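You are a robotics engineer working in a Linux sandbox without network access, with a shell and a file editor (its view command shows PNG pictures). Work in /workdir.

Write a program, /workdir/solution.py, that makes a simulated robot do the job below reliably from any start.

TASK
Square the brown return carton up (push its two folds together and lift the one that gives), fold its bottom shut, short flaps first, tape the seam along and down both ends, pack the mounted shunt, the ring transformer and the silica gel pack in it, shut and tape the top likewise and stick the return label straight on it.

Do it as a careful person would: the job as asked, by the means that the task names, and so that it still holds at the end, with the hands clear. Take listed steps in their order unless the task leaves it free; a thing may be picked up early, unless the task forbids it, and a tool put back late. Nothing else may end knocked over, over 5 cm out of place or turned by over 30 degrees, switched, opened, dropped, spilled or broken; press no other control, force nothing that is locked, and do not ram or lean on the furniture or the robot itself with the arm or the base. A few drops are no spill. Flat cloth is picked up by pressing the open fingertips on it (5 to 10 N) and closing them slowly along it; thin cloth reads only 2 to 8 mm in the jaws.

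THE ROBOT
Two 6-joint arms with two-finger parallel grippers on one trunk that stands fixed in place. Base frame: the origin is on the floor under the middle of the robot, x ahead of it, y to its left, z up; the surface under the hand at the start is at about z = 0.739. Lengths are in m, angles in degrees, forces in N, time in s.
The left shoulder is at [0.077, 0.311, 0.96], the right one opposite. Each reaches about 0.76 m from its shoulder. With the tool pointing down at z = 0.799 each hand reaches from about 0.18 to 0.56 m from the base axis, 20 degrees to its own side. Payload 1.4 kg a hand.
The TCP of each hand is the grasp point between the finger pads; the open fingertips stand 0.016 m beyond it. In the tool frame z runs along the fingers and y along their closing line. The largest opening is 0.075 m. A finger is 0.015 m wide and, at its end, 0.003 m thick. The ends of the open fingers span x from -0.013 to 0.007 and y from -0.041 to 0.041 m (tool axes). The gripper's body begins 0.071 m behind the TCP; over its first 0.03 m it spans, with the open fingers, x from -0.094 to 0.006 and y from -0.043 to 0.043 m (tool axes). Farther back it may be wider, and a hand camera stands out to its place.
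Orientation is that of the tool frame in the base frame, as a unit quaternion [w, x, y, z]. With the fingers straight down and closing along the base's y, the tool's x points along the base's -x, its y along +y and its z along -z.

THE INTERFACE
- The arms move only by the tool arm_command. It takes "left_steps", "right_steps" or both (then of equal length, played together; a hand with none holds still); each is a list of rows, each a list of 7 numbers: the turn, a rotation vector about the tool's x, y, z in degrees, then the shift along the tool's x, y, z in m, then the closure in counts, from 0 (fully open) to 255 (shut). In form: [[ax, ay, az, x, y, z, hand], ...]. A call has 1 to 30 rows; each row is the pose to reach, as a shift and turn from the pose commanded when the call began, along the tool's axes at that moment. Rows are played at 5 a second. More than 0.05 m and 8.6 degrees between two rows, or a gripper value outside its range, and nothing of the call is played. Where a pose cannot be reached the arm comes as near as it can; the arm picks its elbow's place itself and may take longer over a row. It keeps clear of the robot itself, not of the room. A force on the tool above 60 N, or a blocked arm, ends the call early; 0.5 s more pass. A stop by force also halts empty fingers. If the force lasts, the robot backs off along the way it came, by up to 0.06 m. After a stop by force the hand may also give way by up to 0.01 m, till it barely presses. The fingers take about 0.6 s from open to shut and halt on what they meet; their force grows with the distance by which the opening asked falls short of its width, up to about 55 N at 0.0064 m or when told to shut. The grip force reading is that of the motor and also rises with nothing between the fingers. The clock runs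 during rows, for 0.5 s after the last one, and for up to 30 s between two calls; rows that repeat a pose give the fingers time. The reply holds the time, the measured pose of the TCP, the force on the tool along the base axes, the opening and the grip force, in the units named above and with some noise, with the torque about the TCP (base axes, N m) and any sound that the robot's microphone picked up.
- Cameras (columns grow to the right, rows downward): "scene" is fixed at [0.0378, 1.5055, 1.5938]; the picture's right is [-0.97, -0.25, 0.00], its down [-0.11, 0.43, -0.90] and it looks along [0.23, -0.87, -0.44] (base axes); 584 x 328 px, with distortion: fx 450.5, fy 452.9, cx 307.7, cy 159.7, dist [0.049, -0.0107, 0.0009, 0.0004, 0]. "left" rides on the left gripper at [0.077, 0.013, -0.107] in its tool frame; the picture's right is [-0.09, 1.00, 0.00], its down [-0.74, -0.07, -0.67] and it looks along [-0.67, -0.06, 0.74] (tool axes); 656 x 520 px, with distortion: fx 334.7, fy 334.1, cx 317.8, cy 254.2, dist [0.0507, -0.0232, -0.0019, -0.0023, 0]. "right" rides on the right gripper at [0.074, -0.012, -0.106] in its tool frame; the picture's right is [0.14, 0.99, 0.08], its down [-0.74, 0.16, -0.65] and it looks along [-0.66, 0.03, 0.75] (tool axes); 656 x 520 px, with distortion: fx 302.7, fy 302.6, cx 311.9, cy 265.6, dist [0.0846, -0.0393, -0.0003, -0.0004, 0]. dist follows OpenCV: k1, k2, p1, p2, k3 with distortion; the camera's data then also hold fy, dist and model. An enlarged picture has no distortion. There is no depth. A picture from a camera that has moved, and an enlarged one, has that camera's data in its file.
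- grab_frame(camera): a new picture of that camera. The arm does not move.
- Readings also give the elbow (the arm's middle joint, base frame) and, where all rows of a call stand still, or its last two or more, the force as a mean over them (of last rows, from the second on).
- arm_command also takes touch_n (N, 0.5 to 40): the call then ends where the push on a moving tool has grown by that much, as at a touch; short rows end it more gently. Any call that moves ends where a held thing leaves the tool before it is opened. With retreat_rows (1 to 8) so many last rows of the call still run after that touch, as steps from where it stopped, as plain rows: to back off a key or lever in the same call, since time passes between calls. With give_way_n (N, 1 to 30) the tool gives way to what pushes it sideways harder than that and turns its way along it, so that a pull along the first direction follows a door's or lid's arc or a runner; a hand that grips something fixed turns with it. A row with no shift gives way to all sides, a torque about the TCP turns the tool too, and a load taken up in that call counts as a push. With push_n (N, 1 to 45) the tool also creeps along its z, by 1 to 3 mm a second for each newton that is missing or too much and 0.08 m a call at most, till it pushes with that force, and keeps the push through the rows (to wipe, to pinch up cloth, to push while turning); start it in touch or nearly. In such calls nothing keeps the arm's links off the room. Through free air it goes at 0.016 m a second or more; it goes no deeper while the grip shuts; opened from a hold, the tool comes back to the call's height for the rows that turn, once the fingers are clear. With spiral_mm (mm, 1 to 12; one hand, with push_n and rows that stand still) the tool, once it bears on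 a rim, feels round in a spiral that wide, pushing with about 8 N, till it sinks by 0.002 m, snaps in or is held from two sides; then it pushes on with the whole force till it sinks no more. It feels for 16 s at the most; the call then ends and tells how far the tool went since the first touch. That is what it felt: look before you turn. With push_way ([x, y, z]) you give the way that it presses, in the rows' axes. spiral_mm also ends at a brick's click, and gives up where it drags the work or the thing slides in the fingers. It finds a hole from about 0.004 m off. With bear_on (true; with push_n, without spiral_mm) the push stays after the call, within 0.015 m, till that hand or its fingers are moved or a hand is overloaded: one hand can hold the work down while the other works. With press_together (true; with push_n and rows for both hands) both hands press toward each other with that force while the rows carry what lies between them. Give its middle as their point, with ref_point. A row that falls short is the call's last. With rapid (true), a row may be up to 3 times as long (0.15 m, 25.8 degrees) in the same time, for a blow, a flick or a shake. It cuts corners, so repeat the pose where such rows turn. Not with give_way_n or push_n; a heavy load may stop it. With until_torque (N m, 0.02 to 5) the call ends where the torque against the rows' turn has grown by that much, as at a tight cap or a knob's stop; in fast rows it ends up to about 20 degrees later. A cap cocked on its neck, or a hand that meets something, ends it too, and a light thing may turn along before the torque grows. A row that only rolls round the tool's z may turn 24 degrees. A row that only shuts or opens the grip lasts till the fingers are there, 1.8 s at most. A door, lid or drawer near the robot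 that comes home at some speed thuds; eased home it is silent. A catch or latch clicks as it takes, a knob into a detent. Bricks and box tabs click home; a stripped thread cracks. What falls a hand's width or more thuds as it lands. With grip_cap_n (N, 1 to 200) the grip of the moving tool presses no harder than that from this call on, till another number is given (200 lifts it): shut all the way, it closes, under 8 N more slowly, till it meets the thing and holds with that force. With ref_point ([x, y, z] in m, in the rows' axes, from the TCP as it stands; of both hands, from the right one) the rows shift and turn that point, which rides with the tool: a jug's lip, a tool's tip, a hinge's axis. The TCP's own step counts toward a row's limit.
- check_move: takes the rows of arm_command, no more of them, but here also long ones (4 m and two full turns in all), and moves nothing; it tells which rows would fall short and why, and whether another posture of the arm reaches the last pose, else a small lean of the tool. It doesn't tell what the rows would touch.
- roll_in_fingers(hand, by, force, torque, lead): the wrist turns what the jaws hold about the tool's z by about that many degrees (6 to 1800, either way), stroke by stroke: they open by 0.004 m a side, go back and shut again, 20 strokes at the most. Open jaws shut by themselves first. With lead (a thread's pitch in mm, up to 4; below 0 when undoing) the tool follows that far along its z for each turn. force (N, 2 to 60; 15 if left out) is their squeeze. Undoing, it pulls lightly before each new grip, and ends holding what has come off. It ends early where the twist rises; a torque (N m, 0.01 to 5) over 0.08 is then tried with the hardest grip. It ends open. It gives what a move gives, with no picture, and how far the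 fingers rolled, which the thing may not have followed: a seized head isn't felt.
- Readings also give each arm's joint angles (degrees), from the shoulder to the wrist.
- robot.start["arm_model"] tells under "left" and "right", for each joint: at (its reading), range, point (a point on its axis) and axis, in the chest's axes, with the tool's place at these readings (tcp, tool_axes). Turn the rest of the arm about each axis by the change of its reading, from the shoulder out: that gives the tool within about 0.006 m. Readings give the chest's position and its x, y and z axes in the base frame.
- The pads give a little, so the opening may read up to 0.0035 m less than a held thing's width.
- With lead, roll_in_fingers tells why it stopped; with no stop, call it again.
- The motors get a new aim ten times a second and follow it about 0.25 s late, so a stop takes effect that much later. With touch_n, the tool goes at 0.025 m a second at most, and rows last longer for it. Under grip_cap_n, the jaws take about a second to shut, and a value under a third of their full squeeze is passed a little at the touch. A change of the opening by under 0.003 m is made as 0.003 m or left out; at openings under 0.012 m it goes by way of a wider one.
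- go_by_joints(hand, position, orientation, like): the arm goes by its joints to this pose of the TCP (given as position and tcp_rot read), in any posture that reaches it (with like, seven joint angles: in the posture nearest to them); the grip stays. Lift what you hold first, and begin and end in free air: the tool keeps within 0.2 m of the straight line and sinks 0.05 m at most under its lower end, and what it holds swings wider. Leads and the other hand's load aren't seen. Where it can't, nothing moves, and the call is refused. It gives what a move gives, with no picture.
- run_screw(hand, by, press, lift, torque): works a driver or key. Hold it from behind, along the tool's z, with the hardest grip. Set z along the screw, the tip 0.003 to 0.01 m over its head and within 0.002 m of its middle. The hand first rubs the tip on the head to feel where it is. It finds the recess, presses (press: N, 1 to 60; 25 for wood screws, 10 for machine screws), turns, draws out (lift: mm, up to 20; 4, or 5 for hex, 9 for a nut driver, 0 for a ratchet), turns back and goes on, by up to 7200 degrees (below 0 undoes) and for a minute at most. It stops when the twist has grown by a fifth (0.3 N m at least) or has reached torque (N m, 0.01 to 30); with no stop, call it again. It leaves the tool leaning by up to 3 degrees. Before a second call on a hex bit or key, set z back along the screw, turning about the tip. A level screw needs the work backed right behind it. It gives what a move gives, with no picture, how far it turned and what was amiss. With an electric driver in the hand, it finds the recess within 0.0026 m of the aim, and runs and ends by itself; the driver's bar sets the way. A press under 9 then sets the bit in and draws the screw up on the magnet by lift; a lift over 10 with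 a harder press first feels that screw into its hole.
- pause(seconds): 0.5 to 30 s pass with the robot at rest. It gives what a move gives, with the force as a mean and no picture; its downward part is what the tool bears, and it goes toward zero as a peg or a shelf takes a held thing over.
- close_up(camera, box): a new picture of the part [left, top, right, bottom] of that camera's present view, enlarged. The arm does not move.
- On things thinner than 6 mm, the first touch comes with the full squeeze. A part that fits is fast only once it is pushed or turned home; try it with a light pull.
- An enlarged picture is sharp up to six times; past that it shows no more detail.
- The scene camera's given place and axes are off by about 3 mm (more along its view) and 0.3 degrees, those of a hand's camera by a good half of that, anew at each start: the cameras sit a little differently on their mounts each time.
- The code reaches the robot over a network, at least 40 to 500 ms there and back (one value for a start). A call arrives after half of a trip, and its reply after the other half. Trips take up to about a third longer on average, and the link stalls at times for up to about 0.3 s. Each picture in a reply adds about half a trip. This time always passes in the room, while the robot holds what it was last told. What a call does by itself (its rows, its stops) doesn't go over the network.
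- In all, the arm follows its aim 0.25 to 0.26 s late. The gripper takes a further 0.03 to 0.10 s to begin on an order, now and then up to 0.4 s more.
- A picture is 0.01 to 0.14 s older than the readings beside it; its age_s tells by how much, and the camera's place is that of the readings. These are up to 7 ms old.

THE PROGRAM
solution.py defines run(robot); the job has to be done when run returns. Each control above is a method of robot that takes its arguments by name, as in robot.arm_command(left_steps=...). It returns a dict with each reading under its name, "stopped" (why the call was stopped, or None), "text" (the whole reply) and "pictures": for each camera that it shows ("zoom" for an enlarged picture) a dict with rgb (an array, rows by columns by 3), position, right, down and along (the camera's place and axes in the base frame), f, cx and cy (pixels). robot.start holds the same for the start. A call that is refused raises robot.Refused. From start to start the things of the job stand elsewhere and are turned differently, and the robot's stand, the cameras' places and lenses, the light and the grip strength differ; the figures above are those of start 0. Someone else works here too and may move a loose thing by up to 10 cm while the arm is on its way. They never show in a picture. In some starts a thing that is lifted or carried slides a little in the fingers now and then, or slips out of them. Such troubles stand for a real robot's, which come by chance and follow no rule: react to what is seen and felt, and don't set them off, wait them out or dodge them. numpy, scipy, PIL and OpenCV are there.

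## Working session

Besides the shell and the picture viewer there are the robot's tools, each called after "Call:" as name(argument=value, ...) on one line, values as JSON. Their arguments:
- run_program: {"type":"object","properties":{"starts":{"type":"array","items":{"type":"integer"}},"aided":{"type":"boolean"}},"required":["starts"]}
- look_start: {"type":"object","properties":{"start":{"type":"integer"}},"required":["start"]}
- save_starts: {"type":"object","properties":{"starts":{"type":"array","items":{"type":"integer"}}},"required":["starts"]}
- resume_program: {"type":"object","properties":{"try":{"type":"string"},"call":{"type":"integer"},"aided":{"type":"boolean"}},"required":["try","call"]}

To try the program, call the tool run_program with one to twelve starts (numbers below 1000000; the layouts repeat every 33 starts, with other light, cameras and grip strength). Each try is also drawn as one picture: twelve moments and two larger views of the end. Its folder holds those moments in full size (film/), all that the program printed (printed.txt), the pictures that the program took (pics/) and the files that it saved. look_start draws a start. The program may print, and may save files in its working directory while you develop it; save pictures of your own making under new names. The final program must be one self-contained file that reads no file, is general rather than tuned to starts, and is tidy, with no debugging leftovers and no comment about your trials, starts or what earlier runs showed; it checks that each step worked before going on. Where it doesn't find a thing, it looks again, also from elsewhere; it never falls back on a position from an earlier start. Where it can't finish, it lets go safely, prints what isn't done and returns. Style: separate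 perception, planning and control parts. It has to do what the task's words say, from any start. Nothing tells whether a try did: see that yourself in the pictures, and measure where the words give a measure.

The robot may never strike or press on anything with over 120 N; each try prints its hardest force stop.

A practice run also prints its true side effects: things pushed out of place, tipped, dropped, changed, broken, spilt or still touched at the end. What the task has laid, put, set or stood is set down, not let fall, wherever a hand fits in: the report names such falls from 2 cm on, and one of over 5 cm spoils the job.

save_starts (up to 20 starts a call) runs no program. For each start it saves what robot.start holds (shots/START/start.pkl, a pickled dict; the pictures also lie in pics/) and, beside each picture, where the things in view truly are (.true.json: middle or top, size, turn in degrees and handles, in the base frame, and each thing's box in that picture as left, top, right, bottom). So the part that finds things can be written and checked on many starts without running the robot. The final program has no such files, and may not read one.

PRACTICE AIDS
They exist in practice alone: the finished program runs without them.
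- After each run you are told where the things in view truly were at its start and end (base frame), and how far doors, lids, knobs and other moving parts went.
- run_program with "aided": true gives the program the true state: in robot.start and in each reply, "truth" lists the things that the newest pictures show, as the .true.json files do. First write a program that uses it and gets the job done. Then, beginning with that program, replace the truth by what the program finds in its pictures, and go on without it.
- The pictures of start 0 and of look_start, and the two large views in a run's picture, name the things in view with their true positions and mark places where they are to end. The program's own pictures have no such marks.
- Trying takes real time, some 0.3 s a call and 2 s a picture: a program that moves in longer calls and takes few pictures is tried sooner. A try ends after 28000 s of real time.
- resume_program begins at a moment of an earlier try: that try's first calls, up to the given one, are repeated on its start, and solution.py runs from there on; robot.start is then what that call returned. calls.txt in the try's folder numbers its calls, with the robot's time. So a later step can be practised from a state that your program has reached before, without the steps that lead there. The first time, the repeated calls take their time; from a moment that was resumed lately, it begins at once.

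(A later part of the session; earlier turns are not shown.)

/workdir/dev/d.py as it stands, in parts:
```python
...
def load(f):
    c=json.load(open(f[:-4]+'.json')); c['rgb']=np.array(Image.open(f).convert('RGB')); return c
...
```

```bash
cd /workdir && sed -n 190,253p old/hooks.py
```

```text
        if min(R[h][0] for h in s.hands)>s.top-7 or min(R[h][1] for h in s.hands)<.025 or min(F.values())>=fmax: break
        for h in s.hands: F[h]=float(np.clip(F[h]+.13*(want[h]-R[h][0]),2,fmax)); want[h]=min(R[h][0]+17,s.top)
        s.go({h:[((R[h][0]+want[h])/2,F[h],R[h][0]),(want[h],F[h],(R[h][0]+want[h])/2)] for h in s.hands})
    state(s.job,'bent'); return F
  def release(s,F):
    s.go({h:[(a,k*F[h],a) for a,k in zip(np.linspace(s.top,s.top*.55,6),[.7,.5,.35,.2,0,0])] for h in s.hands}); s.job.bot.move({h:[s.job.bot[h].goal+Z*.03] for h in s.hands})
    if s.holder: unpinch(s.job,s.holder)
    state(s.job,'free'); sync(s.job)
def both(job,tag): state(job,tag); rep(job,'left'); rep(job,'right')
def fake(job,move):
    if os.getcwd()=='/tmp/dry': job.gauge=move*job.gauge
def hold_both(job,W,along,lean,F=18.,w=.06):
    "left fingers astride the seam; W.x points to the right/far end"
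    b=job.bot; b['left'].carry(point=TIP); R=Pose.row([Pose(0*X,W.R@rot(Y,-float(lean))@frame(-Z,x=s*X)) for s in(1,-1)]).R
    ways=Pose.row([tips(W([along,0,z]),R) for z in(.075,.035,.004)]); o=Options(b['left'],ways,room(job),opening=w,forces=np.outer([0,.5,1],-F*Z)); print('DBG holdboth',o.index,o.margins.round().tolist()); w_=o.ways[0]
    b.grip('left',closure(w)); job.travel('left',w_[0]); b.settle('left'); state(job,'above')
    b.go('left',Step(w_[1],force=-.3*F*Z),pace=.006); state(job,'half'); rep(job,'left')
    b.go('left',Step(w_[2],force=-.7*F*Z),pace=.006); state(job,'down'); rep(job,'left')
    b.go('left',Step(w_[2],force=-F*Z),pace=.006); state(job,'held'); rep(job,'left')
def turn_carton(job,xy,yaw,end=0,lift=.02):
    b=job.bot; W=work_frame(job); P=job.things['carton']; best=[]
    for h,panel,extra in itertools.product(HANDS,(4+4*end,6+4*end),(0,180)):
        c=P.C[panel]; x=P.R[panel][:,0]; up=P.R[panel][:,1]; up=up*np.sign(up[2]); n=np.cross(up,x); da=wrap(yaw+extra-heading(W.R[:,0]))
        sg,ln,d=grid((0,180),range(-50,51,10),(-.06,-.03,0,.03,.06)); G=Pose(c+up*.018+d[:,None]*x,rot(n,ln)@frame(-up,y=n)@rot(Z,sg))
        M=[Pose().turned(rot(Z,da*s),W.p)+s*np.r_[xy-W.p[:2],0] for s in np.linspace(0,1,5)]
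        ways=Pose.row([G+Z*.045,G]+[m*G+Z*lift for m in M]+[M[-1]*G,M[-1]*G+Z*.045]); b[h].carry()
        o=Options(b[h],ways,room(job),P[[k for k in range(12) if k!=panel]],abs(ln)/200+abs(d)*3+abs(da)/300,.04,bare=0); best.append((o.score[0],h,o,M[-1]))
    _,h,o,M=max(best,key=lambda t:t[0]); w=o.ways[0]; print('DBG turn',h,o.margins[0].round()); job.rest(OTHER[h])
    b.grip(h,closure(.04)); job.travel(h,w[0]); b.go(h,w[1],pace=.01); print(b.grip(h,SHUT))
    b[h].carry(weight=1.3,middle=w[1].local(P.C.mean(0))); b.go(h,*w[2:8]); b[h].carry(); b.go(h,w[7]); unpinch(job,h); fake(job,M); state(job,'turned')
ROL=np.array([.1415,-.0505,0])
GUN_BOXES=Boxes.between([-.154,-.029,-.022],[-.02,-.006,.022])+Boxes.between([-.02,-.046,-.029],[.088,.062,.029])+Boxes.between([.088,-.063,-.029],[.154,-.02,.027])
GUN_BALLS=np.array([[x,-.0175,0,.024] for x in(-.135,-.1,-.065,-.03)]+[[.034+.028*cosd(a),.008+.028*sind(a),0,.031] for a in range(0,360,60)]+[[.105,-.04,0,.027],[.135,-.045,0,.027]])
def gun_grip(B,lam,gx): return Pose(vectors(gx,-.0175,.004),rot(Y,-lam)@frame(-Z,x=X if B else -X))
def gun_load(arm,H): arm.carry(np.c_[H.local(GUN_BALLS[:,:3]),GUN_BALLS[:,3]],4.2,H.local([.01,-.005,0]),H.local(ROL))
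def gun_at(x,z,t): return Pose([x,0,z],rot(Y,float(t))@np.column_stack([-Z,-X,Y]))*Pose(-ROL)
def take_gun(job,G,H):
    b=job.bot; T=G*H; b.grip('right',closure(.055)); job.travel('right',T-T.R[:,2]*.06); b.go('right',T,pace=.01); b.settle('right'); print('grip',b.grip('right',SHUT)); job.H=H
    gun_load(b['right'],H); job.things.pop('red tape gun',0); b.go('right',T+Z*.06,pace=.01)
def put_gun(job,G):
    b=job.bot; T=G*job.H; job.travel('right',T+Z*.05); b.go('right',T+Z*.003,pace=.008); b['right'].carry(); b.go('right',T); b.grip('right',closure(.05)); b.go('right',T-T.R[:,2]*.06); job.things['red tape gun']=GUN_BOXES.at(G)
def gun_err(job,tag,at,r=.16,cam='scene'):
    state(job,tag,at=at,r=r,brief=1,cam=cam); T=job.bot.robot.fresh.get('red tape gun'); a=job.bot['right']; G=a.pose*job.H.inverse()
    print('  roller',(job.S.local(G(ROL))*1e3).round(),'X',(a.exerted()@job.S.R).round(1),*(('err',(G.local(job.gauge(T['centre']))*1e3).round()) if T else ()),job.bot.robot.heard); job.bot.robot.heard=[]
def steady_pose(job,S,t1):
    b=job.bot; H=job.H
    P=S*Pose.row([gun_at(*a) for a in [(-.06,.012,0),(0,.012,t1/3),(.05,.012,t1*2/3),(.1,.012,t1),(.126,.012,t1),(.126,-.055,t1)]]); Fs=np.array([[0,0,-5]]*4+[[0,0,0],[-5,0,0]])@S.R.T
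    R=Options(b['right'],(P*H)[None],room(job),opening=.022,forces=Fs,keep=1)
    sx,az,el,sp=grid((-.04,0,.04),range(90,151,10),(35,45,55,65),range(0,360,30))
    T=S*tips(vectors(sx,-.06,.003),rot(Z,az+0.)@rot(Y,90+el)@rot(Z,sp))
    L=Options(b['left'],Pose.row([T+Z*.04]+[T]*5),room(job),job.things['carton'],forces=np.outer([0,1,1,1,1,1],-13*Z),bare=.02,keep=200)
    s,i,j=R.beside(L); k=L.index[j]; print('DBG steady',sx[k],az[k],el[k],sp[k]); return T[k]
def tape(job,F=5.,t1=53):
    b=job.bot; S,H=job.S,job.H; off=np.zeros(3); a=b['right']
    def roll(x,z,t,fx,fz,tries=3,show=1):
        f=np.array([fx,0,fz],float); free=f==0
        for i in range(tries):
            b.go('right',Step(S*(gun_at(x,z,t)+off*free)*H,force=S.R@f),pace=.005)
            e=([x,0,z]-S.local(a.pose(a.point)))*free
            if norm(e)<.004 or tries==1: break
            off[free]=np.clip(off+.7*e,-.02,.02)[free]
        if show: gun_err(job,str(i),S([x,0,0]),.13)
    roll(-.133,-.052,0,0,0,show=0); roll(-.125,-.052,0,F,0)
    roll(-.125,-.014,0,F,0); roll(-.126,-.014,0,0,0,1,0); off[:]=0; roll(-.132,.018,0,0,0,1,0); roll(-.1,.016,0,0,0,show=0)
```

```bash
cd /workdir && cat dev/d.py dev/dry.py dev/b.sh dev/build.sh dev/tail.py dev/up.py dev/mont.py; ls runs | tail -12; ls runs/061_start0; du -sh runs
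```

```text
import sys,glob,json,pickle,time
from PIL import Image
exec(''.join(open(f).read() for f in sorted(glob.glob('/workdir/src/*.py'))))
np.set_printoptions(precision=4,suppress=True,linewidth=170)
def load(f):
    c=json.load(open(f[:-4]+'.json')); c['rgb']=np.array(Image.open(f).convert('RGB')); return c
def view(f):
    c=load(f); return View('scene',c,camera_pose(c))
def save(im,f='/workdir/dev/m.png'): Image.fromarray(im).save(f)
def truth(n):
    T={}
    for f in glob.glob(f'/workdir/shots/{n}/pics/*.true.json'):
        d=json.load(open(f)); d=d.get('things',d) if isinstance(d,dict) else d
        for t in d: T[t['name'].replace('brown return carton ','')]=t
    return T
def mont(ims,cols,sc=1):
    ims=[cv2.resize(i,None,fx=sc,fy=sc,interpolation=cv2.INTER_AREA if sc<1 else cv2.INTER_CUBIC) for i in ims]
    h=max(i.shape[0] for i in ims);w=max(i.shape[1] for i in ims); M=np.zeros((-(-len(ims)//cols)*h,cols*w,3),np.uint8)
    for k,i in enumerate(ims): r,c=divmod(k,cols); M[r*h:r*h+i.shape[0],c*w:c*w+i.shape[1]]=i
    save(M)
exec(open('/workdir/dev/hooks.py').read())
class _R: start={}; Refused=Exception
def ckpt(p): return restore(Spy(_R()),'/workdir/runs/'+p+'.ckpt')
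def getlog(p): return pickle.load(open('/workdir/runs/'+p+'/log.pkl','rb'))
def ortho(v,z,x0=.1,x1=.95,y0=-.8,y1=.7,res=.004):
    xs=np.arange(x1,x0,-res); ys=np.arange(y1,y0,-res); P=vectors(xs[:,None],ys[None],z); px=v.project(P)
    return v.sample(v.rgb,px),v.sees(P),(lambda p:(int((y1-p[1])/res),int((x1-p[0])/res)))
def start_views(n):
    class R: start=pickle.load(open(f'/workdir/shots/{n}/start.pkl','rb'))
    b=Control(R); return b,{c:b.view(c,R.start['pictures'][c]) for c in('scene','left','right')}
def table_z(n): return min(t['foot_top_z'][0] for t in truth(n).values() if 'foot_top_z' in t)
def data(n,run='061'):
    "job and list of (tag, view, truth) with the final calibration"
    job=ckpt('%s_start%d/end'%(run,n)); b=job.bot; out=[]
    T=job.bot.robot.truth['brown return carton']; job.gauge=job.carton*Pose(T['centre'],rot(Z,T['yaw'])).inverse()
    for tag,cam,pic,enl,arms,tr in pickle.load(open('/workdir/runs/%s_start%d/shots.pkl'%(run,n),'rb')):
        for h in HANDS: b[h].q,b[h].opening=arms[h]
        out.append((tag,b.view(cam,pic,enl),tr))
    return job,out
# kinematic dry run of solution.py (checks reach and python errors only)
import sys,re,os,pickle,traceback,io,contextlib,numpy as np
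src=open('/workdir/solution.py').read(); G={'__name__':'sol'}; exec(compile(src,'solution.py','exec'),G); Pose=G['Pose']; Rotation=G['Rotation']
m=re.findall(r"resume\(robot,'(\d+_start(\d+)/\w+)'",src); n=int(m[-1][1]) if m else int(sys.argv[1])
os.makedirs('/tmp/dry',exist_ok=True); os.chdir('/tmp/dry')
class R:
    class Refused(Exception): pass
    def __init__(s):
        s.s0=pickle.load(open('/workdir/shots/%d/start.pkl'%(n%33),'rb')); s.start=s.s0; s.t=0
        s.p={h:G['read_pose'](s.s0,h) for h in G['HANDS']}; s.w={h:.075 for h in s.p}; s.truth=[t for f in __import__('glob').glob('/workdir/shots/%d/pics/*.true.json'%(n%33)) for t in __import__('json').load(open(f))['things']]
        if m:
            job=G['restore'](G['Spy'](s),'/workdir/runs/'+m[-1][0]+'.ckpt'); s.p={h:job.bot[h].told for h in s.p}; s.truth=list(job.bot.robot.truth.values()); s.w={h:job.bot[h].opening for h in s.p}
        s.start=s.reply(s.s0['pictures'])
    def reply(s,pics={},stopped=None):
        o={'stopped':stopped,'time':s.t,'text':'','pictures':{},'truth':s.truth}
        for h,p in s.p.items():
            q=Rotation.from_matrix(p.R).as_quat(); o.update({h+'_position':p.p,h+'_tcp_rot':q[[3,0,1,2]],h+'_force':[0,0,0],h+'_moment':[0,0,0],h+'_grip_width':s.w[h],h+'_grip_force':0})
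        for c in pics:
            P=dict(s.s0['pictures'][c])
            if c!='scene':
                T=s.p[c]*G['read_pose'](s.s0,c).inverse()*G['camera_pose'](P); P.update(position=T.p,right=T.R[:,0],down=T.R[:,1],along=T.R[:,2])
            o['pictures'][c]=P
        return o
    def arm_command(s,**k):
        for h in s.p:
            if h+'_steps' in k:
                rows=k[h+'_steps']; i=len(rows)*2//3 if 'touch_n' in k else len(rows)-1; r=rows[i]; s.p[h]=s.p[h]*Pose(r[3:6],G['turn_matrix'](r[:3])); s.w[h]=.075*(1-r[6]/255)
        s.t+=len(rows)*.2+.8; return s.reply(stopped='stopped in row %d as was asked'%(i+1) if 'touch_n' in k else None)
    def pause(s,seconds): return s.reply()
    def go_by_joints(s,**k): return s.reply()
    def check_move(s,**k): return s.reply()
    def grab_frame(s,camera): return s.reply([camera])
    def close_up(s,camera,box): o=s.reply([camera]); o['pictures']['zoom']=o['pictures'][camera]; return o
out=io.StringIO()
try:
    r=R()
    with contextlib.redirect_stdout(out): G['run'](r)
    end='DRY OK t=%.0f'%r.t
except Exception: end=''.join(l for l in traceback.format_exc().splitlines(True)[3:] if '~~' not in l and '^^' not in l)[-900:]
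print('\n'.join(l[:170] for l in out.getvalue().splitlines() if l.startswith(('CHOOSE','DBG')))); print(end)
#!/bin/bash
cd /workdir; dev/build.sh dev/hooks.py dev/e1.py dev/tail.py >/dev/null && python3 dev/dry.py $1
#!/bin/bash
cd /workdir; cat src/*.py > solution.py; for f in "$@"; do cat $f >> solution.py; done; python3 -m py_compile solution.py && echo built

_run=run
def run(robot):
    import traceback
    try: _run(robot)
    except Exception as e:
        if os.getcwd()=='/tmp/dry': raise
        print('ERROR',repr(e),[(f.name,f.lineno) for f in traceback.extract_tb(e.__traceback__)][1:7])
# montage of the last run's pictures, each turned so that world z is up
exec(open('/workdir/dev/d.py').read())
d=sorted(glob.glob('/workdir/runs/*'))[-1]; ims=[]
for f in sorted(glob.glob(d+'/pics/*%s*.png'%sys.argv[3]))[int(sys.argv[4]) if len(sys.argv)>4 else 0:]:
    c=load(f); a=np.degrees(np.arctan2(c['right'][2],-c['down'][2])); h,w=c['rgb'].shape[:2]
    im=cv2.warpAffine(c['rgb'],cv2.getRotationMatrix2D((w/2,h/2),a,1),(w,h)); cv2.putText(im,f.split('/')[-1],(3,22),0,.8,(255,255,0),2); ims.append(im)
mont(ims,int(sys.argv[1]),float(sys.argv[2]))
import sys, numpy as np, cv2
from PIL import Image
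# usage: mont.py out cols scale files...
out,cols,sc=sys.argv[1],int(sys.argv[2]),float(sys.argv[3])
fs=sys.argv[4:]
ims=[np.array(Image.open(f).convert('RGB')) for f in fs]
ims=[cv2.resize(i,None,fx=sc,fy=sc,interpolation=cv2.INTER_CUBIC if sc>1 else cv2.INTER_AREA) for i in ims]
h=max(i.shape[0] for i in ims);w=max(i.shape[1] for i in ims)
rows=(len(ims)+cols-1)//cols
M=np.zeros((rows*h,cols*w,3),np.uint8)
for k,i in enumerate(ims):
    r,c=divmod(k,cols); M[r*h:r*h+i.shape[0],c*w:c*w+i.shape[1]]=i
    cv2.putText(M,fs[k].split('/')[-1][:-4],(c*w+3,r*h+14),0,0.5,(255,255,0),1)
Image.fromarray(M).save(out)
054_start9
055_start9
056_start9
057_start9
058_start9
059_start9
061_start0
061_start2
061_start21
061_start31
061_start5
061_start6
calls.txt
end.ckpt
film
film.png
log.pkl
pics
printed.txt
shots.pkl
solution.py
546M	runs
```

```bash
cd /workdir && for r in 025 040 041 046 047 055 059; do echo "== $r"; f=runs/${r}_start9/solution.py; awk '/^def run\(robot\)/{c++} c==1' $f | grep -v '^_run=run' | cut -c1-330 | head -24; done
```

```text
== 025
def run(robot):
    job=resume(robot,'023_start9/end'); b=job.bot; C=job.carton; ex,ey=C.R[:,0],C.R[:,1]
    RR=frame(-ex*cosd(32)-Z*sind(32),x=-ey)
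    R=finger(C([.270,-.04,.003]),RR,.075)-ex*.012
    def arc(th): return R+Z*.15*(sind(th)-sind(2))-ex*(.15*(1-cosd(th)))
    b.go('right',*[arc(t) for t in np.arange(80,148,3.)],pace=.012); state(job,146,r=.25)
    b.go('right',*[arc(t) for t in np.arange(146,70,-3.)],pace=.012); state(job,'back',r=.25)
    L=b['left'].goal; b.go('left',Step(L,force=0*Z)); b['left'].bearing=False; b.go('left',L-ey*.03+Z*.03); state(job,'free'); B0=sync(job); checkpoint(job,'sq')
    job.rest('left')
    B1=Pose([.46,0.03,job.table+.1316],np.column_stack([-Y,-Z,X]))
    quarter(job,B0,B1); sync(job)
    finish(job)
== 040
def run(robot):
    job=resume(robot,'033_start9/end'); b=job.bot
    for h in ('right','left'):
        if h=='left': job.rest(h)
        state(job); W=work_frame(job); W1=Pose([.43,0,W.p[2]],rot(Z,-90.)); pinch_up(job,OTHER[h],4,W.R[:,0]*SIDE[h],W1*W.inverse() if h=='right' else None)
        if h=='right': fake(job,W1*W.inverse())
        state(job); W=work_frame(job)
        p=Pair(job,W,1,152,hands=(h,),shift=-W.R[:,1]*.02); F=p.bend(4.5); b.pause(3); p.release(F)
        checkpoint(job,h)
    finish(job)

== 041
def run(robot):
    job=resume(robot,'040_start9/end'); b=job.bot
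    state(job); turn_carton(job,np.array([.43,0]),-8); W=work_frame(job); checkpoint(job,'turned')
    p=Pair(job,W,0,93); F=p.bend(5.); b.pause(3); p.release(F); job.rest('right'); state(job); W=work_frame(job); checkpoint(job,'long')
    hold_both(job,W,-.02,32)
    finish(job)

== 046
def run(robot):
    job=resume(robot,'040_start9/end'); b=job.bot
    job.things['beyond reach']=Boxes.between([.78,-1,.7],[1.2,1,1.03]); job.things['feeder']=Boxes([.583,-.44,.78],rot(Z,-127.),[.055,.07,.04])
    state(job); turn_carton(job,np.array([.45,0]),-32); W=work_frame(job)
    p=Pair(job,W,0,93); F=p.bend(5.); b.pause(2); p.release(F); job.rest('right'); state(job); W=work_frame(job); checkpoint(job,'long')
    hold_both(job,W,-.04,32,F=15); W=work_frame(job); S=job.S=W*Pose(Z*.002,rot(Z,180.))
    if DRY: job.things['carton']=job.things['carton'][:4]
    G=gun_truth(job); job.things['red tape gun']=GUN_BOXES.at(G); take_gun(job,G,gun_grip(0,25.,-.055))
    G=Pose([.43,-.3,G.p[2]],rot(Z,95.)); put_gun(job,G); b.robot.grab_frame(camera='right'); G2=G if DRY else gun_truth(job)
    H=gun_grip(1,15.,-.055); take_gun(job,G2,H)
    job.travel('right',S*gun_at(-.155,-.05,0)*H); checkpoint(job,'ready')
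    tape(job)
    finish(job)

== 047
def run(robot):
    job=resume(robot,'046_start9/ready'); b=job.bot; S=job.S
    tape(job)
    b.go('left',Step(b['left'].goal,force=0*Z),b['left'].goal+Z*.04); put_gun(job,Pose([.43,-.33,.7743],rot(Z,95.))); job.rest('right')
    cam_at(job,'left',S([.11,0,-.01]),S.R@[.6,-.6,.5],.25); state(job,'',S([.11,0,-.01]),.08,'left'); job.rest('left')
    cam_at(job,'right',S([-.11,0,-.01]),S.R@[-.3,.8,.5],.25); state(job,'',S([-.11,0,-.01]),.08,'right'); job.rest('right')
    finish(job)

== 055
def run(robot):
    job=resume(robot,'047_start9/end'); b=job.bot; state(job)
    flip(job,[.47,0],-32)
    for h in HANDS: sync(job); job.rest(h)
    state(job); checkpoint(job,'side')
    stand_up(job,np.array([.42,.02]),[-100,-90,-75,-60,-30],1); sync(job); job.rest('left'); state(job)
    finish(job)

== 059
def run(robot):
    job=resume(robot,'058_start9/laid'); b=job.bot; spy=b.robot; h='right'; a=b[h]; L=job.L
    def show(t,at,r=.13,cam='left'):
        state(job,t,at=at,r=r,cam=cam,brief=1); T=spy.fresh.get('return label',{}); print(); print({k:v for k,v in T.items() if k not in('name','box','size')},spy.heard,L.local(job.gauge(T['centre'])) if T else ''); spy.heard=[]; rep(job,h)
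    G=lambda e,y=0,z=0,w=0:L*Pose([0,y-.043,z],rot(X,-e)@rot(Z,15.)@frame(Y,y=Z)@rot(Z,180.))*Pose(-TIP-Y*w/2)
    b.go(h,G(35,.002,.018),G(85,.012,.018),pace=.01); show('steep',L.p+Z*.02)
    b.go(h,*[Step(G(85,.012,.016,w),grip=closure(w)) for w in(.01,.02,.03,.04,.05)],pace=.01); show('open',L.p+Z*.02)
    for y in(0,-.01,-.025):
        b.go(h,G(85,y,.01,.05),pace=.004); show(str(y),L.p+Z*.02)
    b.go(h,G(85,-.03,.05,.05),pace=.006); show('up',L.p+Z*.02)
    finish(job)
```

View /workdir/start0/pics/000_scene.png

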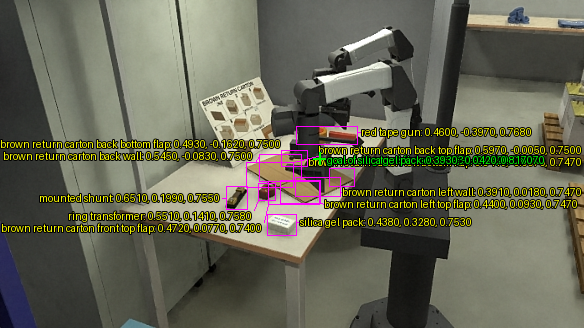

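```bash
cd /workdir && for r in 022 023 057 058; do echo "== $r"; f=runs/${r}_start9/solution.py; awk '/^def run\(robot\)/{c++} c==1' $f | grep -v '^_run=run' | cut -c1-300 | head -24; done; python3 - <<'E'
import json,glob,numpy as np
for n in range(33):
    T={}
    for f in glob.glob(f'/workdir/shots/{n}/pics/*.true.json'):
        d=json.load(open(f)); d=d.get('things',d) if isinstance(d,dict) else d
        for t in d: T[t['name']]=t
    s=''
    for k in('brown return carton','mounted shunt','ring transformer','silica gel pack','red tape gun','return label'):
        t=T.get(k); s+=' | '+('%.2f %.2f %d'%(t['centre'][0],t['centre'][1],t['yaw']) if t else '-')
    print(n,s.replace('0.','.'))
E
```

```text
== 022
def run(robot):
    job=resume(robot,'019_start9/cal'); b=job.bot; C=job.carton; ex,ey=C.R[:,0],C.R[:,1]
    RL=frame(ey*cosd(60)-Z*sind(60),x=-ex); RR=frame(-ex*cosd(32)-Z*sind(32),x=-ey); b.grip('right',OPEN)
    for R_ in (RL,RL@rot(Z,180.)): print(b['left'].model.joints([finger(C([.02,-.14,.01]),R_)]))
    L=finger(C([.02,-.142,.0085]),RL); R=finger(C([.270,-.04,.003]),RR,.075)
    job.travel('left',L+Z*.04); b.go('left',L,pace=.006); b.settle('left'); rep(job,'left'); state(job,'l0',cam='left')
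    b.go('left',L+ey*.014,pace=.003); rep(job,'left'); state(job,'l1',cam='left')
    b.touch('left',unit(-Z+.4*ey),.03); rep(job,'left'); print('tip',C.local(b['left'].pose(TIP)))
    L=b['left'].pose; b['left'].bearing=True; b.go('left',Step(L,force=-8*Z)); state(job,'l2',cam='left')
    job.travel('right',R+Z*.04); b.go('right',R,pace=.006); b.settle('right'); rep(job,'right')
    R=R-ex*.016; b.go('right',R,pace=.004); rep(job,'right'); state(job,'in',cam='right')
    for th in (10,20,35,50,70,90):
        b.go('right',R+Z*.15*(sind(th)-sind(2))-ex*(.15*(1-cosd(th))+.003),pace=.005); rep(job,'right'); state(job,th,r=.25)
    finish(job)
== 023
def run(robot):
    job=resume(robot,'019_start9/cal'); b=job.bot; C=job.carton; ex,ey=C.R[:,0],C.R[:,1]
    RL=frame(ey*cosd(60)-Z*sind(60),x=-ex); RR=frame(-ex*cosd(32)-Z*sind(32),x=-ey); b.grip('right',OPEN)
    L=finger(C([.02,-.142,.0085]),RL); R=finger(C([.270,-.04,.003]),RR,.075)
    job.travel('left',L+Z*.04); b.go('left',L,pace=.006); b.settle('left')
    b.go('left',L+ey*.014,pace=.003)
    b.touch('left',unit(-Z+.4*ey),.03); print('tip',C.local(b['left'].pose(TIP)))
    L=b['left'].pose; b['left'].bearing=True; b.go('left',Step(L,force=-8*Z))
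    job.travel('right',R+Z*.04); b.go('right',R,pace=.006); b.settle('right')
    R=R-ex*.012; b.go('right',R,pace=.004)
    def arc(th): return R+Z*.15*(sind(th)-sind(2))-ex*(.15*(1-cosd(th)))
    now=2
    for th in (35,90,110,130):
        b.go('right',*[arc(t) for t in np.arange(now,th+1,3.)],pace=.008); state(job,th,r=.25)
        now=th-(22 if th<50 else 50)
        b.go('right',*[arc(t) for t in np.arange(th,now-1,-3.)],pace=.008); state(job,'back %d'%now,r=.25)
        b.pause(5); state(job,'later',r=.25)
        checkpoint(job,'w%d'%th)
    finish(job)
== 057
def run(robot):
    job=resume(robot,'047_start9/end'); b=job.bot; state(job); W=work_frame(job); spy=b.robot; h='right'; a=b[h]
    job.things['wall']=Boxes.between([-1,-1,0],[1,-.59,2])
    job.things.pop('feeder'); L=job.gauge*Pose([.583,-.429,.821],rot(Z,-127.))
    cam_at(job,'left',np.array([.9,-.015,.878]),[-1,.3,.45],.55); spy.grab_frame(camera='left')
    cam_at(job,'left',L.p+Z*.03,[0,1,.3],.55)
    def show(t,at,r=.13,cam='left'):
        state(job,t,at=at,r=r,cam=cam,brief=1); T=spy.fresh.get('return label',{}); print(); print({k:v for k,v in T.items() if k not in('name','box')},spy.heard); spy.heard=[]; rep(job,h)
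    el,az,sg=grid((10,15,20,25,30),(0,),(0,180)); G=L*Pose([0,-.043,0],rot(Z,az)@rot(X,-el)@frame(Y,y=Z)@rot(Z,sg))*Pose(-TIP)
    o=Options(a,Pose.row([G*Pose(-.04*Z),G,G+Z*.1]),room(job,('label feeder',)),job.things['label feeder'],el/50+abs(az)/50,.03); k=o.index[0]; print('DBG',el[k],az[k],sg[k],o.margins[0].round()); w=o.ways[0]
    b.grip(h,closure(.03)); job.travel(h,w[0]); b.go(h,w[1],pace=.008); b.settle(h); show('at',L.p); print(b.grip(h,SHUT)); show('pinched',L.p); job.LG=L.inverse()*w[1]
    for dz in(.02,.05,.09,.14):
        b.go(h,w[1]+Z*dz,pace=.006); show(str(dz),L.p+Z*dz/2,.15)
    finish(job)

== 058
def run(robot):
    job=resume(robot,'047_start9/end'); b=job.bot; state(job); W=work_frame(job); spy=b.robot; h='right'; a=b[h]
    job.things['wall']=Boxes.between([-1,-1,0],[1,-.59,2])
    job.things.pop('feeder'); L0=job.gauge*Pose([.583,-.429,.821],rot(Z,-127.))
    def show(t,at,r=.13,cam='left'):
        state(job,t,at=at,r=r,cam=cam,brief=1); T=spy.fresh.get('return label',{}); print(); print({k:v for k,v in T.items() if k not in('name','box','size')},spy.heard,W.local(job.gauge(T['centre'])) if T else ''); spy.heard=[]; rep(job,h)
    e0,e1,az,sg,sd,dr=grid((0,10,20,30,40),(25,35,45,55),range(-60,61,15),(0,180),(1,-1),(90,-90))
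    G=lambda e,y=0,z=0:Pose(vectors(0,y-.043,z),rot(X,-e)@rot(Z,az)@frame(Y,y=Z)@rot(Z,sg))*Pose(-TIP)
    L=W*Pose(vectors(0,.034*sd,.002),rot(Z,dr)); P=L0*G(e0,0,.016*sind(e0))
    o0=Options(a,Pose.row([P*Pose(-.04*Z),P,P+Z*.1]),room(job,('label feeder',)),job.things['label feeder'],e0/80+abs(az)/100,.03,keep=10**4)
    o1=Options(a,Pose.row([L*G(e1,.1-.1*cosd(e1+10),.1*sind(e1+10)+.025),L*G(e1,.1-.1*cosd(e1+10),.1*sind(e1+10)),L*G(e1,.012,.04),L*G(e1,.004,.02),L*G(e1,.002,.008),L*G(e1,-.03,.015)]),room(job),job.things['carton'],e1/80,.012,keep=10**4)
    sc=np.full((2,len(e0)),-99.); sc[0,o0.index]=o0.score; sc[1,o1.index]=o1.score; k=sc.sum(0).argmax(); i,j=list(o0.index).index(k),list(o1.index).index(k)
    print('DBG',e0[k],e1[k],az[k],sg[k],sd[k],dr[k],o0.margins[i].round(),o1.margins[j].round()); L=L[k]; w=o0.ways[i]
    cam_at(job,'left',L0.p+Z*.03,[0,1,.3],.55)
    b.grip(h,closure(.03)); job.travel(h,w[0]); b.go(h,w[1],pace=.008); b.settle(h); print(b.grip(h,SHUT)); show('pinched',L0.p); b.go(h,w[2],pace=.006); show('lifted',L0.p+Z*.05)
    w=o1.ways[j]
    cam_at(job,'left',L.p,[-.1,1,.7],.42)
    job.travel(h,w[0]); b.settle(h); show('above',L.p+Z*.03)
    for k in(1,2,3,4):
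        b.go(h,w[k],pace=.006); show(str(k),L.p+Z*.02)
    job.L=L; checkpoint(job,'laid')
    b.go(h,Step(w[4]+Z*.004,grip=closure(.012)),hold=3); show('open',L.p+Z*.02)
    b.go(h,w[5],pace=.004); show('back',L.p+Z*.02)
    b.go(h,w[5]+Z*.04,pace=.006); show('up',L.p+Z*.02)
0  | .42 -.00 -33 | .65 .20 91 | .55 .14 -12 | .44 .33 167 | .46 -.40 -5 | -
1  | .49 .05 -122 | .49 .33 -120 | .40 .36 31 | .64 .35 -104 | .49 -.31 38 | .45 -.47 -136
2  | .45 .04 -73 | .46 .32 64 | .35 .30 77 | .56 .26 -129 | .48 -.32 48 | .65 -.48 -81
3  | .51 .27 -86 | .40 .47 83 | .27 .49 110 | .56 .47 89 | .49 -.19 34 | .61 -.33 -83
4  | .45 .08 -79 | .53 .28 79 | .46 .36 175 | .72 .20 60 | .42 -.29 10 | .58 -.50 -98
5  | .47 .13 -68 | .42 .38 33 | .57 .37 -101 | .76 .11 42 | - | .63 -.46 -85
6  | - | .54 .31 -90 | .76 .18 -79 | .44 .25 95 | .49 -.34 -24 | .40 -.56 -84
7  | .36 .08 -66 | .36 .33 25 | .49 .42 19 | .32 .41 34 | .46 -.26 57 | .57 -.43 -83
8  | .34 .22 -85 | .29 .40 98 | .52 .26 90 | .52 .38 -118 | .57 -.10 26 | .53 -.31 -53
9  | .49 .12 -80 | .49 .42 -88 | .71 .18 -98 | .70 .33 49 | .59 -.27 -14 | .58 -.43 -127
10  | .44 .08 -86 | .48 .29 171 | .61 .34 -124 | .62 .19 -145 | .46 -.30 27 | .58 -.43 -86
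11  | - | .53 .41 -20 | .37 .33 -128 | .64 .33 -95 | .42 -.24 -21 | .42 -.41 -123
12  | .39 .12 -61 | .48 .35 -162 | .36 .33 162 | .63 .29 -5 | .52 -.24 76 | .64 -.44 -119
13  | .46 .08 -119 | .45 .38 -144 | .56 .28 73 | .59 .39 -168 | .48 -.26 24 | .57 -.46 -91
14  | .34 .00 -9 | .40 .23 -136 | .53 .30 -58 | .25 .36 -125 | .42 -.33 105 | .66 -.39 -105
15  | .38 .08 -114 | .49 .46 -1 | .41 .30 142 | .54 .23 -172 | .39 -.32 -1 | .47 -.48 -99
16  | .47 .02 -86 | .52 .41 4 | .39 .27 68 | .56 .19 111 | .40 -.31 -29 | .43 -.52 -130
17  | .49 .05 -95 | .61 .21 17 | .52 .31 81 | .40 .25 -6 | .48 -.33 18 | .56 -.47 -95
18  | .47 .08 -111 | .46 .49 83 | .53 .32 161 | .34 .33 -4 | .53 -.28 13 | .48 -.44 -100
19  | .38 .08 -81 | .64 .34 -130 | .26 .41 2 | .33 .31 47 | .47 -.25 23 | .47 -.49 -81
20  | .41 .09 -3 | .30 .33 106 | .44 .34 140 | .39 .48 -63 | .54 -.18 9 | .68 -.36 -66
21  | .49 .09 -118 | .48 .36 151 | .38 .28 3 | .69 .29 164 | .42 -.30 8 | .37 -.49 -72
22  | .45 .06 -68 | .44 .25 -161 | .47 .46 -148 | .55 .31 55 | .48 -.27 -16 | -
23  | .47 .10 -114 | .48 .31 -121 | .37 .37 84 | .28 .13 51 | .45 -.27 2 | .48 -.46 -92
24  | .42 .17 -84 | .41 .33 6 | .54 .47 -177 | .31 .49 -82 | .46 -.20 20 | .57 -.34 -84
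25  | .35 .07 -93 | .51 .28 92 | .40 .28 -37 | .39 .42 66 | .48 -.25 17 | .65 -.42 -107
26  | .47 .17 -104 | .49 .56 -152 | .46 .35 176 | .65 .32 1 | .55 -.24 -5 | .51 -.42 -72
27  | - | .65 .01 -27 | .45 .14 120 | .61 .12 94 | .32 -.43 -23 | .50 -.64 -110
28  | .46 .25 -81 | .66 .23 40 | .40 .59 90 | .35 .42 126 | .53 -.10 8 | .64 -.24 -81
29  | .34 .13 -64 | .40 .39 96 | .52 .26 133 | .44 .49 173 | .54 -.17 -5 | .64 -.36 -107
30  | .41 .13 -91 | .52 .30 -19 | .30 .29 -113 | .62 .40 84 | .41 -.28 18 | .63 -.37 -86
31  | .51 .14 -72 | .54 .42 -143 | .38 .37 31 | .67 .48 23 | .57 -.23 38 | .77 -.40 -56
32  | .47 -.02 -98 | .48 .33 -71 | .33 .12 143 | .57 .35 -117 | .40 -.36 -2 | -
```

```bash
cd /workdir && python3 dev/mont.py dev/m.png 3 0.75 shots/28/pics/000_scene.png shots/3/pics/000_scene.png shots/8/pics/000_scene.png shots/27/pics/000_scene.png shots/26/pics/000_scene.png shots/24/pics/000_scene.png; cat dev/t.py; cat dev/e1.py
```

```text
exec(open('/workdir/dev/d.py').read())
for n in(0,2,5,6,21,31):
    job,D=data(n); T=job.bot.robot.truth[LABEL]; P=job.gauge*Pose(T['centre'],rot(Z,T['yaw']))
    c=Chart([v for t,v,_ in D if t==LABEL],P.p,.2,.0014); print([round(c.refine(LOOKS[LABEL],P.p,T['yaw']+a).match,2) for a in(0,180)],end=' ')
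    for t,v,_ in D:
        if t=='cal':
            s=find_thing(FLAT,[v],job.table,np.array([.45,.05,0]),.25); print('-' if s is None else '%d/%d'%(1e3*norm(s.pose(X*.075)-job.carton(X*.075)),wrap(heading(s.pose.R[:,0])-heading(job.carton.R[:,0]),180)),end=' ')
    print()
def run(robot):
    spy=Spy(robot); spy.scene=robot.start['pictures']['scene']; job=Workcell(spy); b=job.bot; shots=[]; view0=b.view; tag=['']
    def view(camera,picture,enlarged=False):
        shots.append((tag[0],camera,picture,enlarged,{h:(b[h].q,b[h].opening) for h in HANDS},dict(spy.fresh))); return view0(camera,picture,enlarged)
    b.view=view; t0=time.time()
    job.things['wall']=Boxes.between([-1,-1,0],[1,-.55,2])
    for h in HANDS: b.anchor(h); b.grip(h,SHUT)
    for h in HANDS: job.rest(h)
    tag[0]='pre'
    for h in HANDS:
        for a in(25,-10,-45):
            job.travel(h,Pose([.29,(.3+.002*a)*SIDE[h],1.01],rot(Z,float(a*SIDE[h]))@DOWN)); b.look(h)
    true_boxes(job); job.carton=true_carton(spy); job.table=job.carton.p[2]-.002; job.things['carton']=carton_panels(2).at(job.carton)
    tag[0]='cal'; job.calibrate(); job.rest('right'); tag[0]='scene'; b.look('scene')
    for h,names in(('left',('mounted shunt','ring transformer','silica gel pack')),('right',('red tape gun','return label'))):
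        for n in names:
            tag[0]=n; p=np.array(spy.truth[n]['centre']); q,l=job.outlooks(h,p,(.25,.35),30); k=np.argmax(unit(l)[:,2]-norm(q-b[h].q)/1000); job.travel(h,b[h].model.tool(q[k])); b.look(h)
        job.rest(h)
    del b.view; pickle.dump(shots,open('shots.pkl','wb')); print('real',time.time()-t0); finish(job)
```

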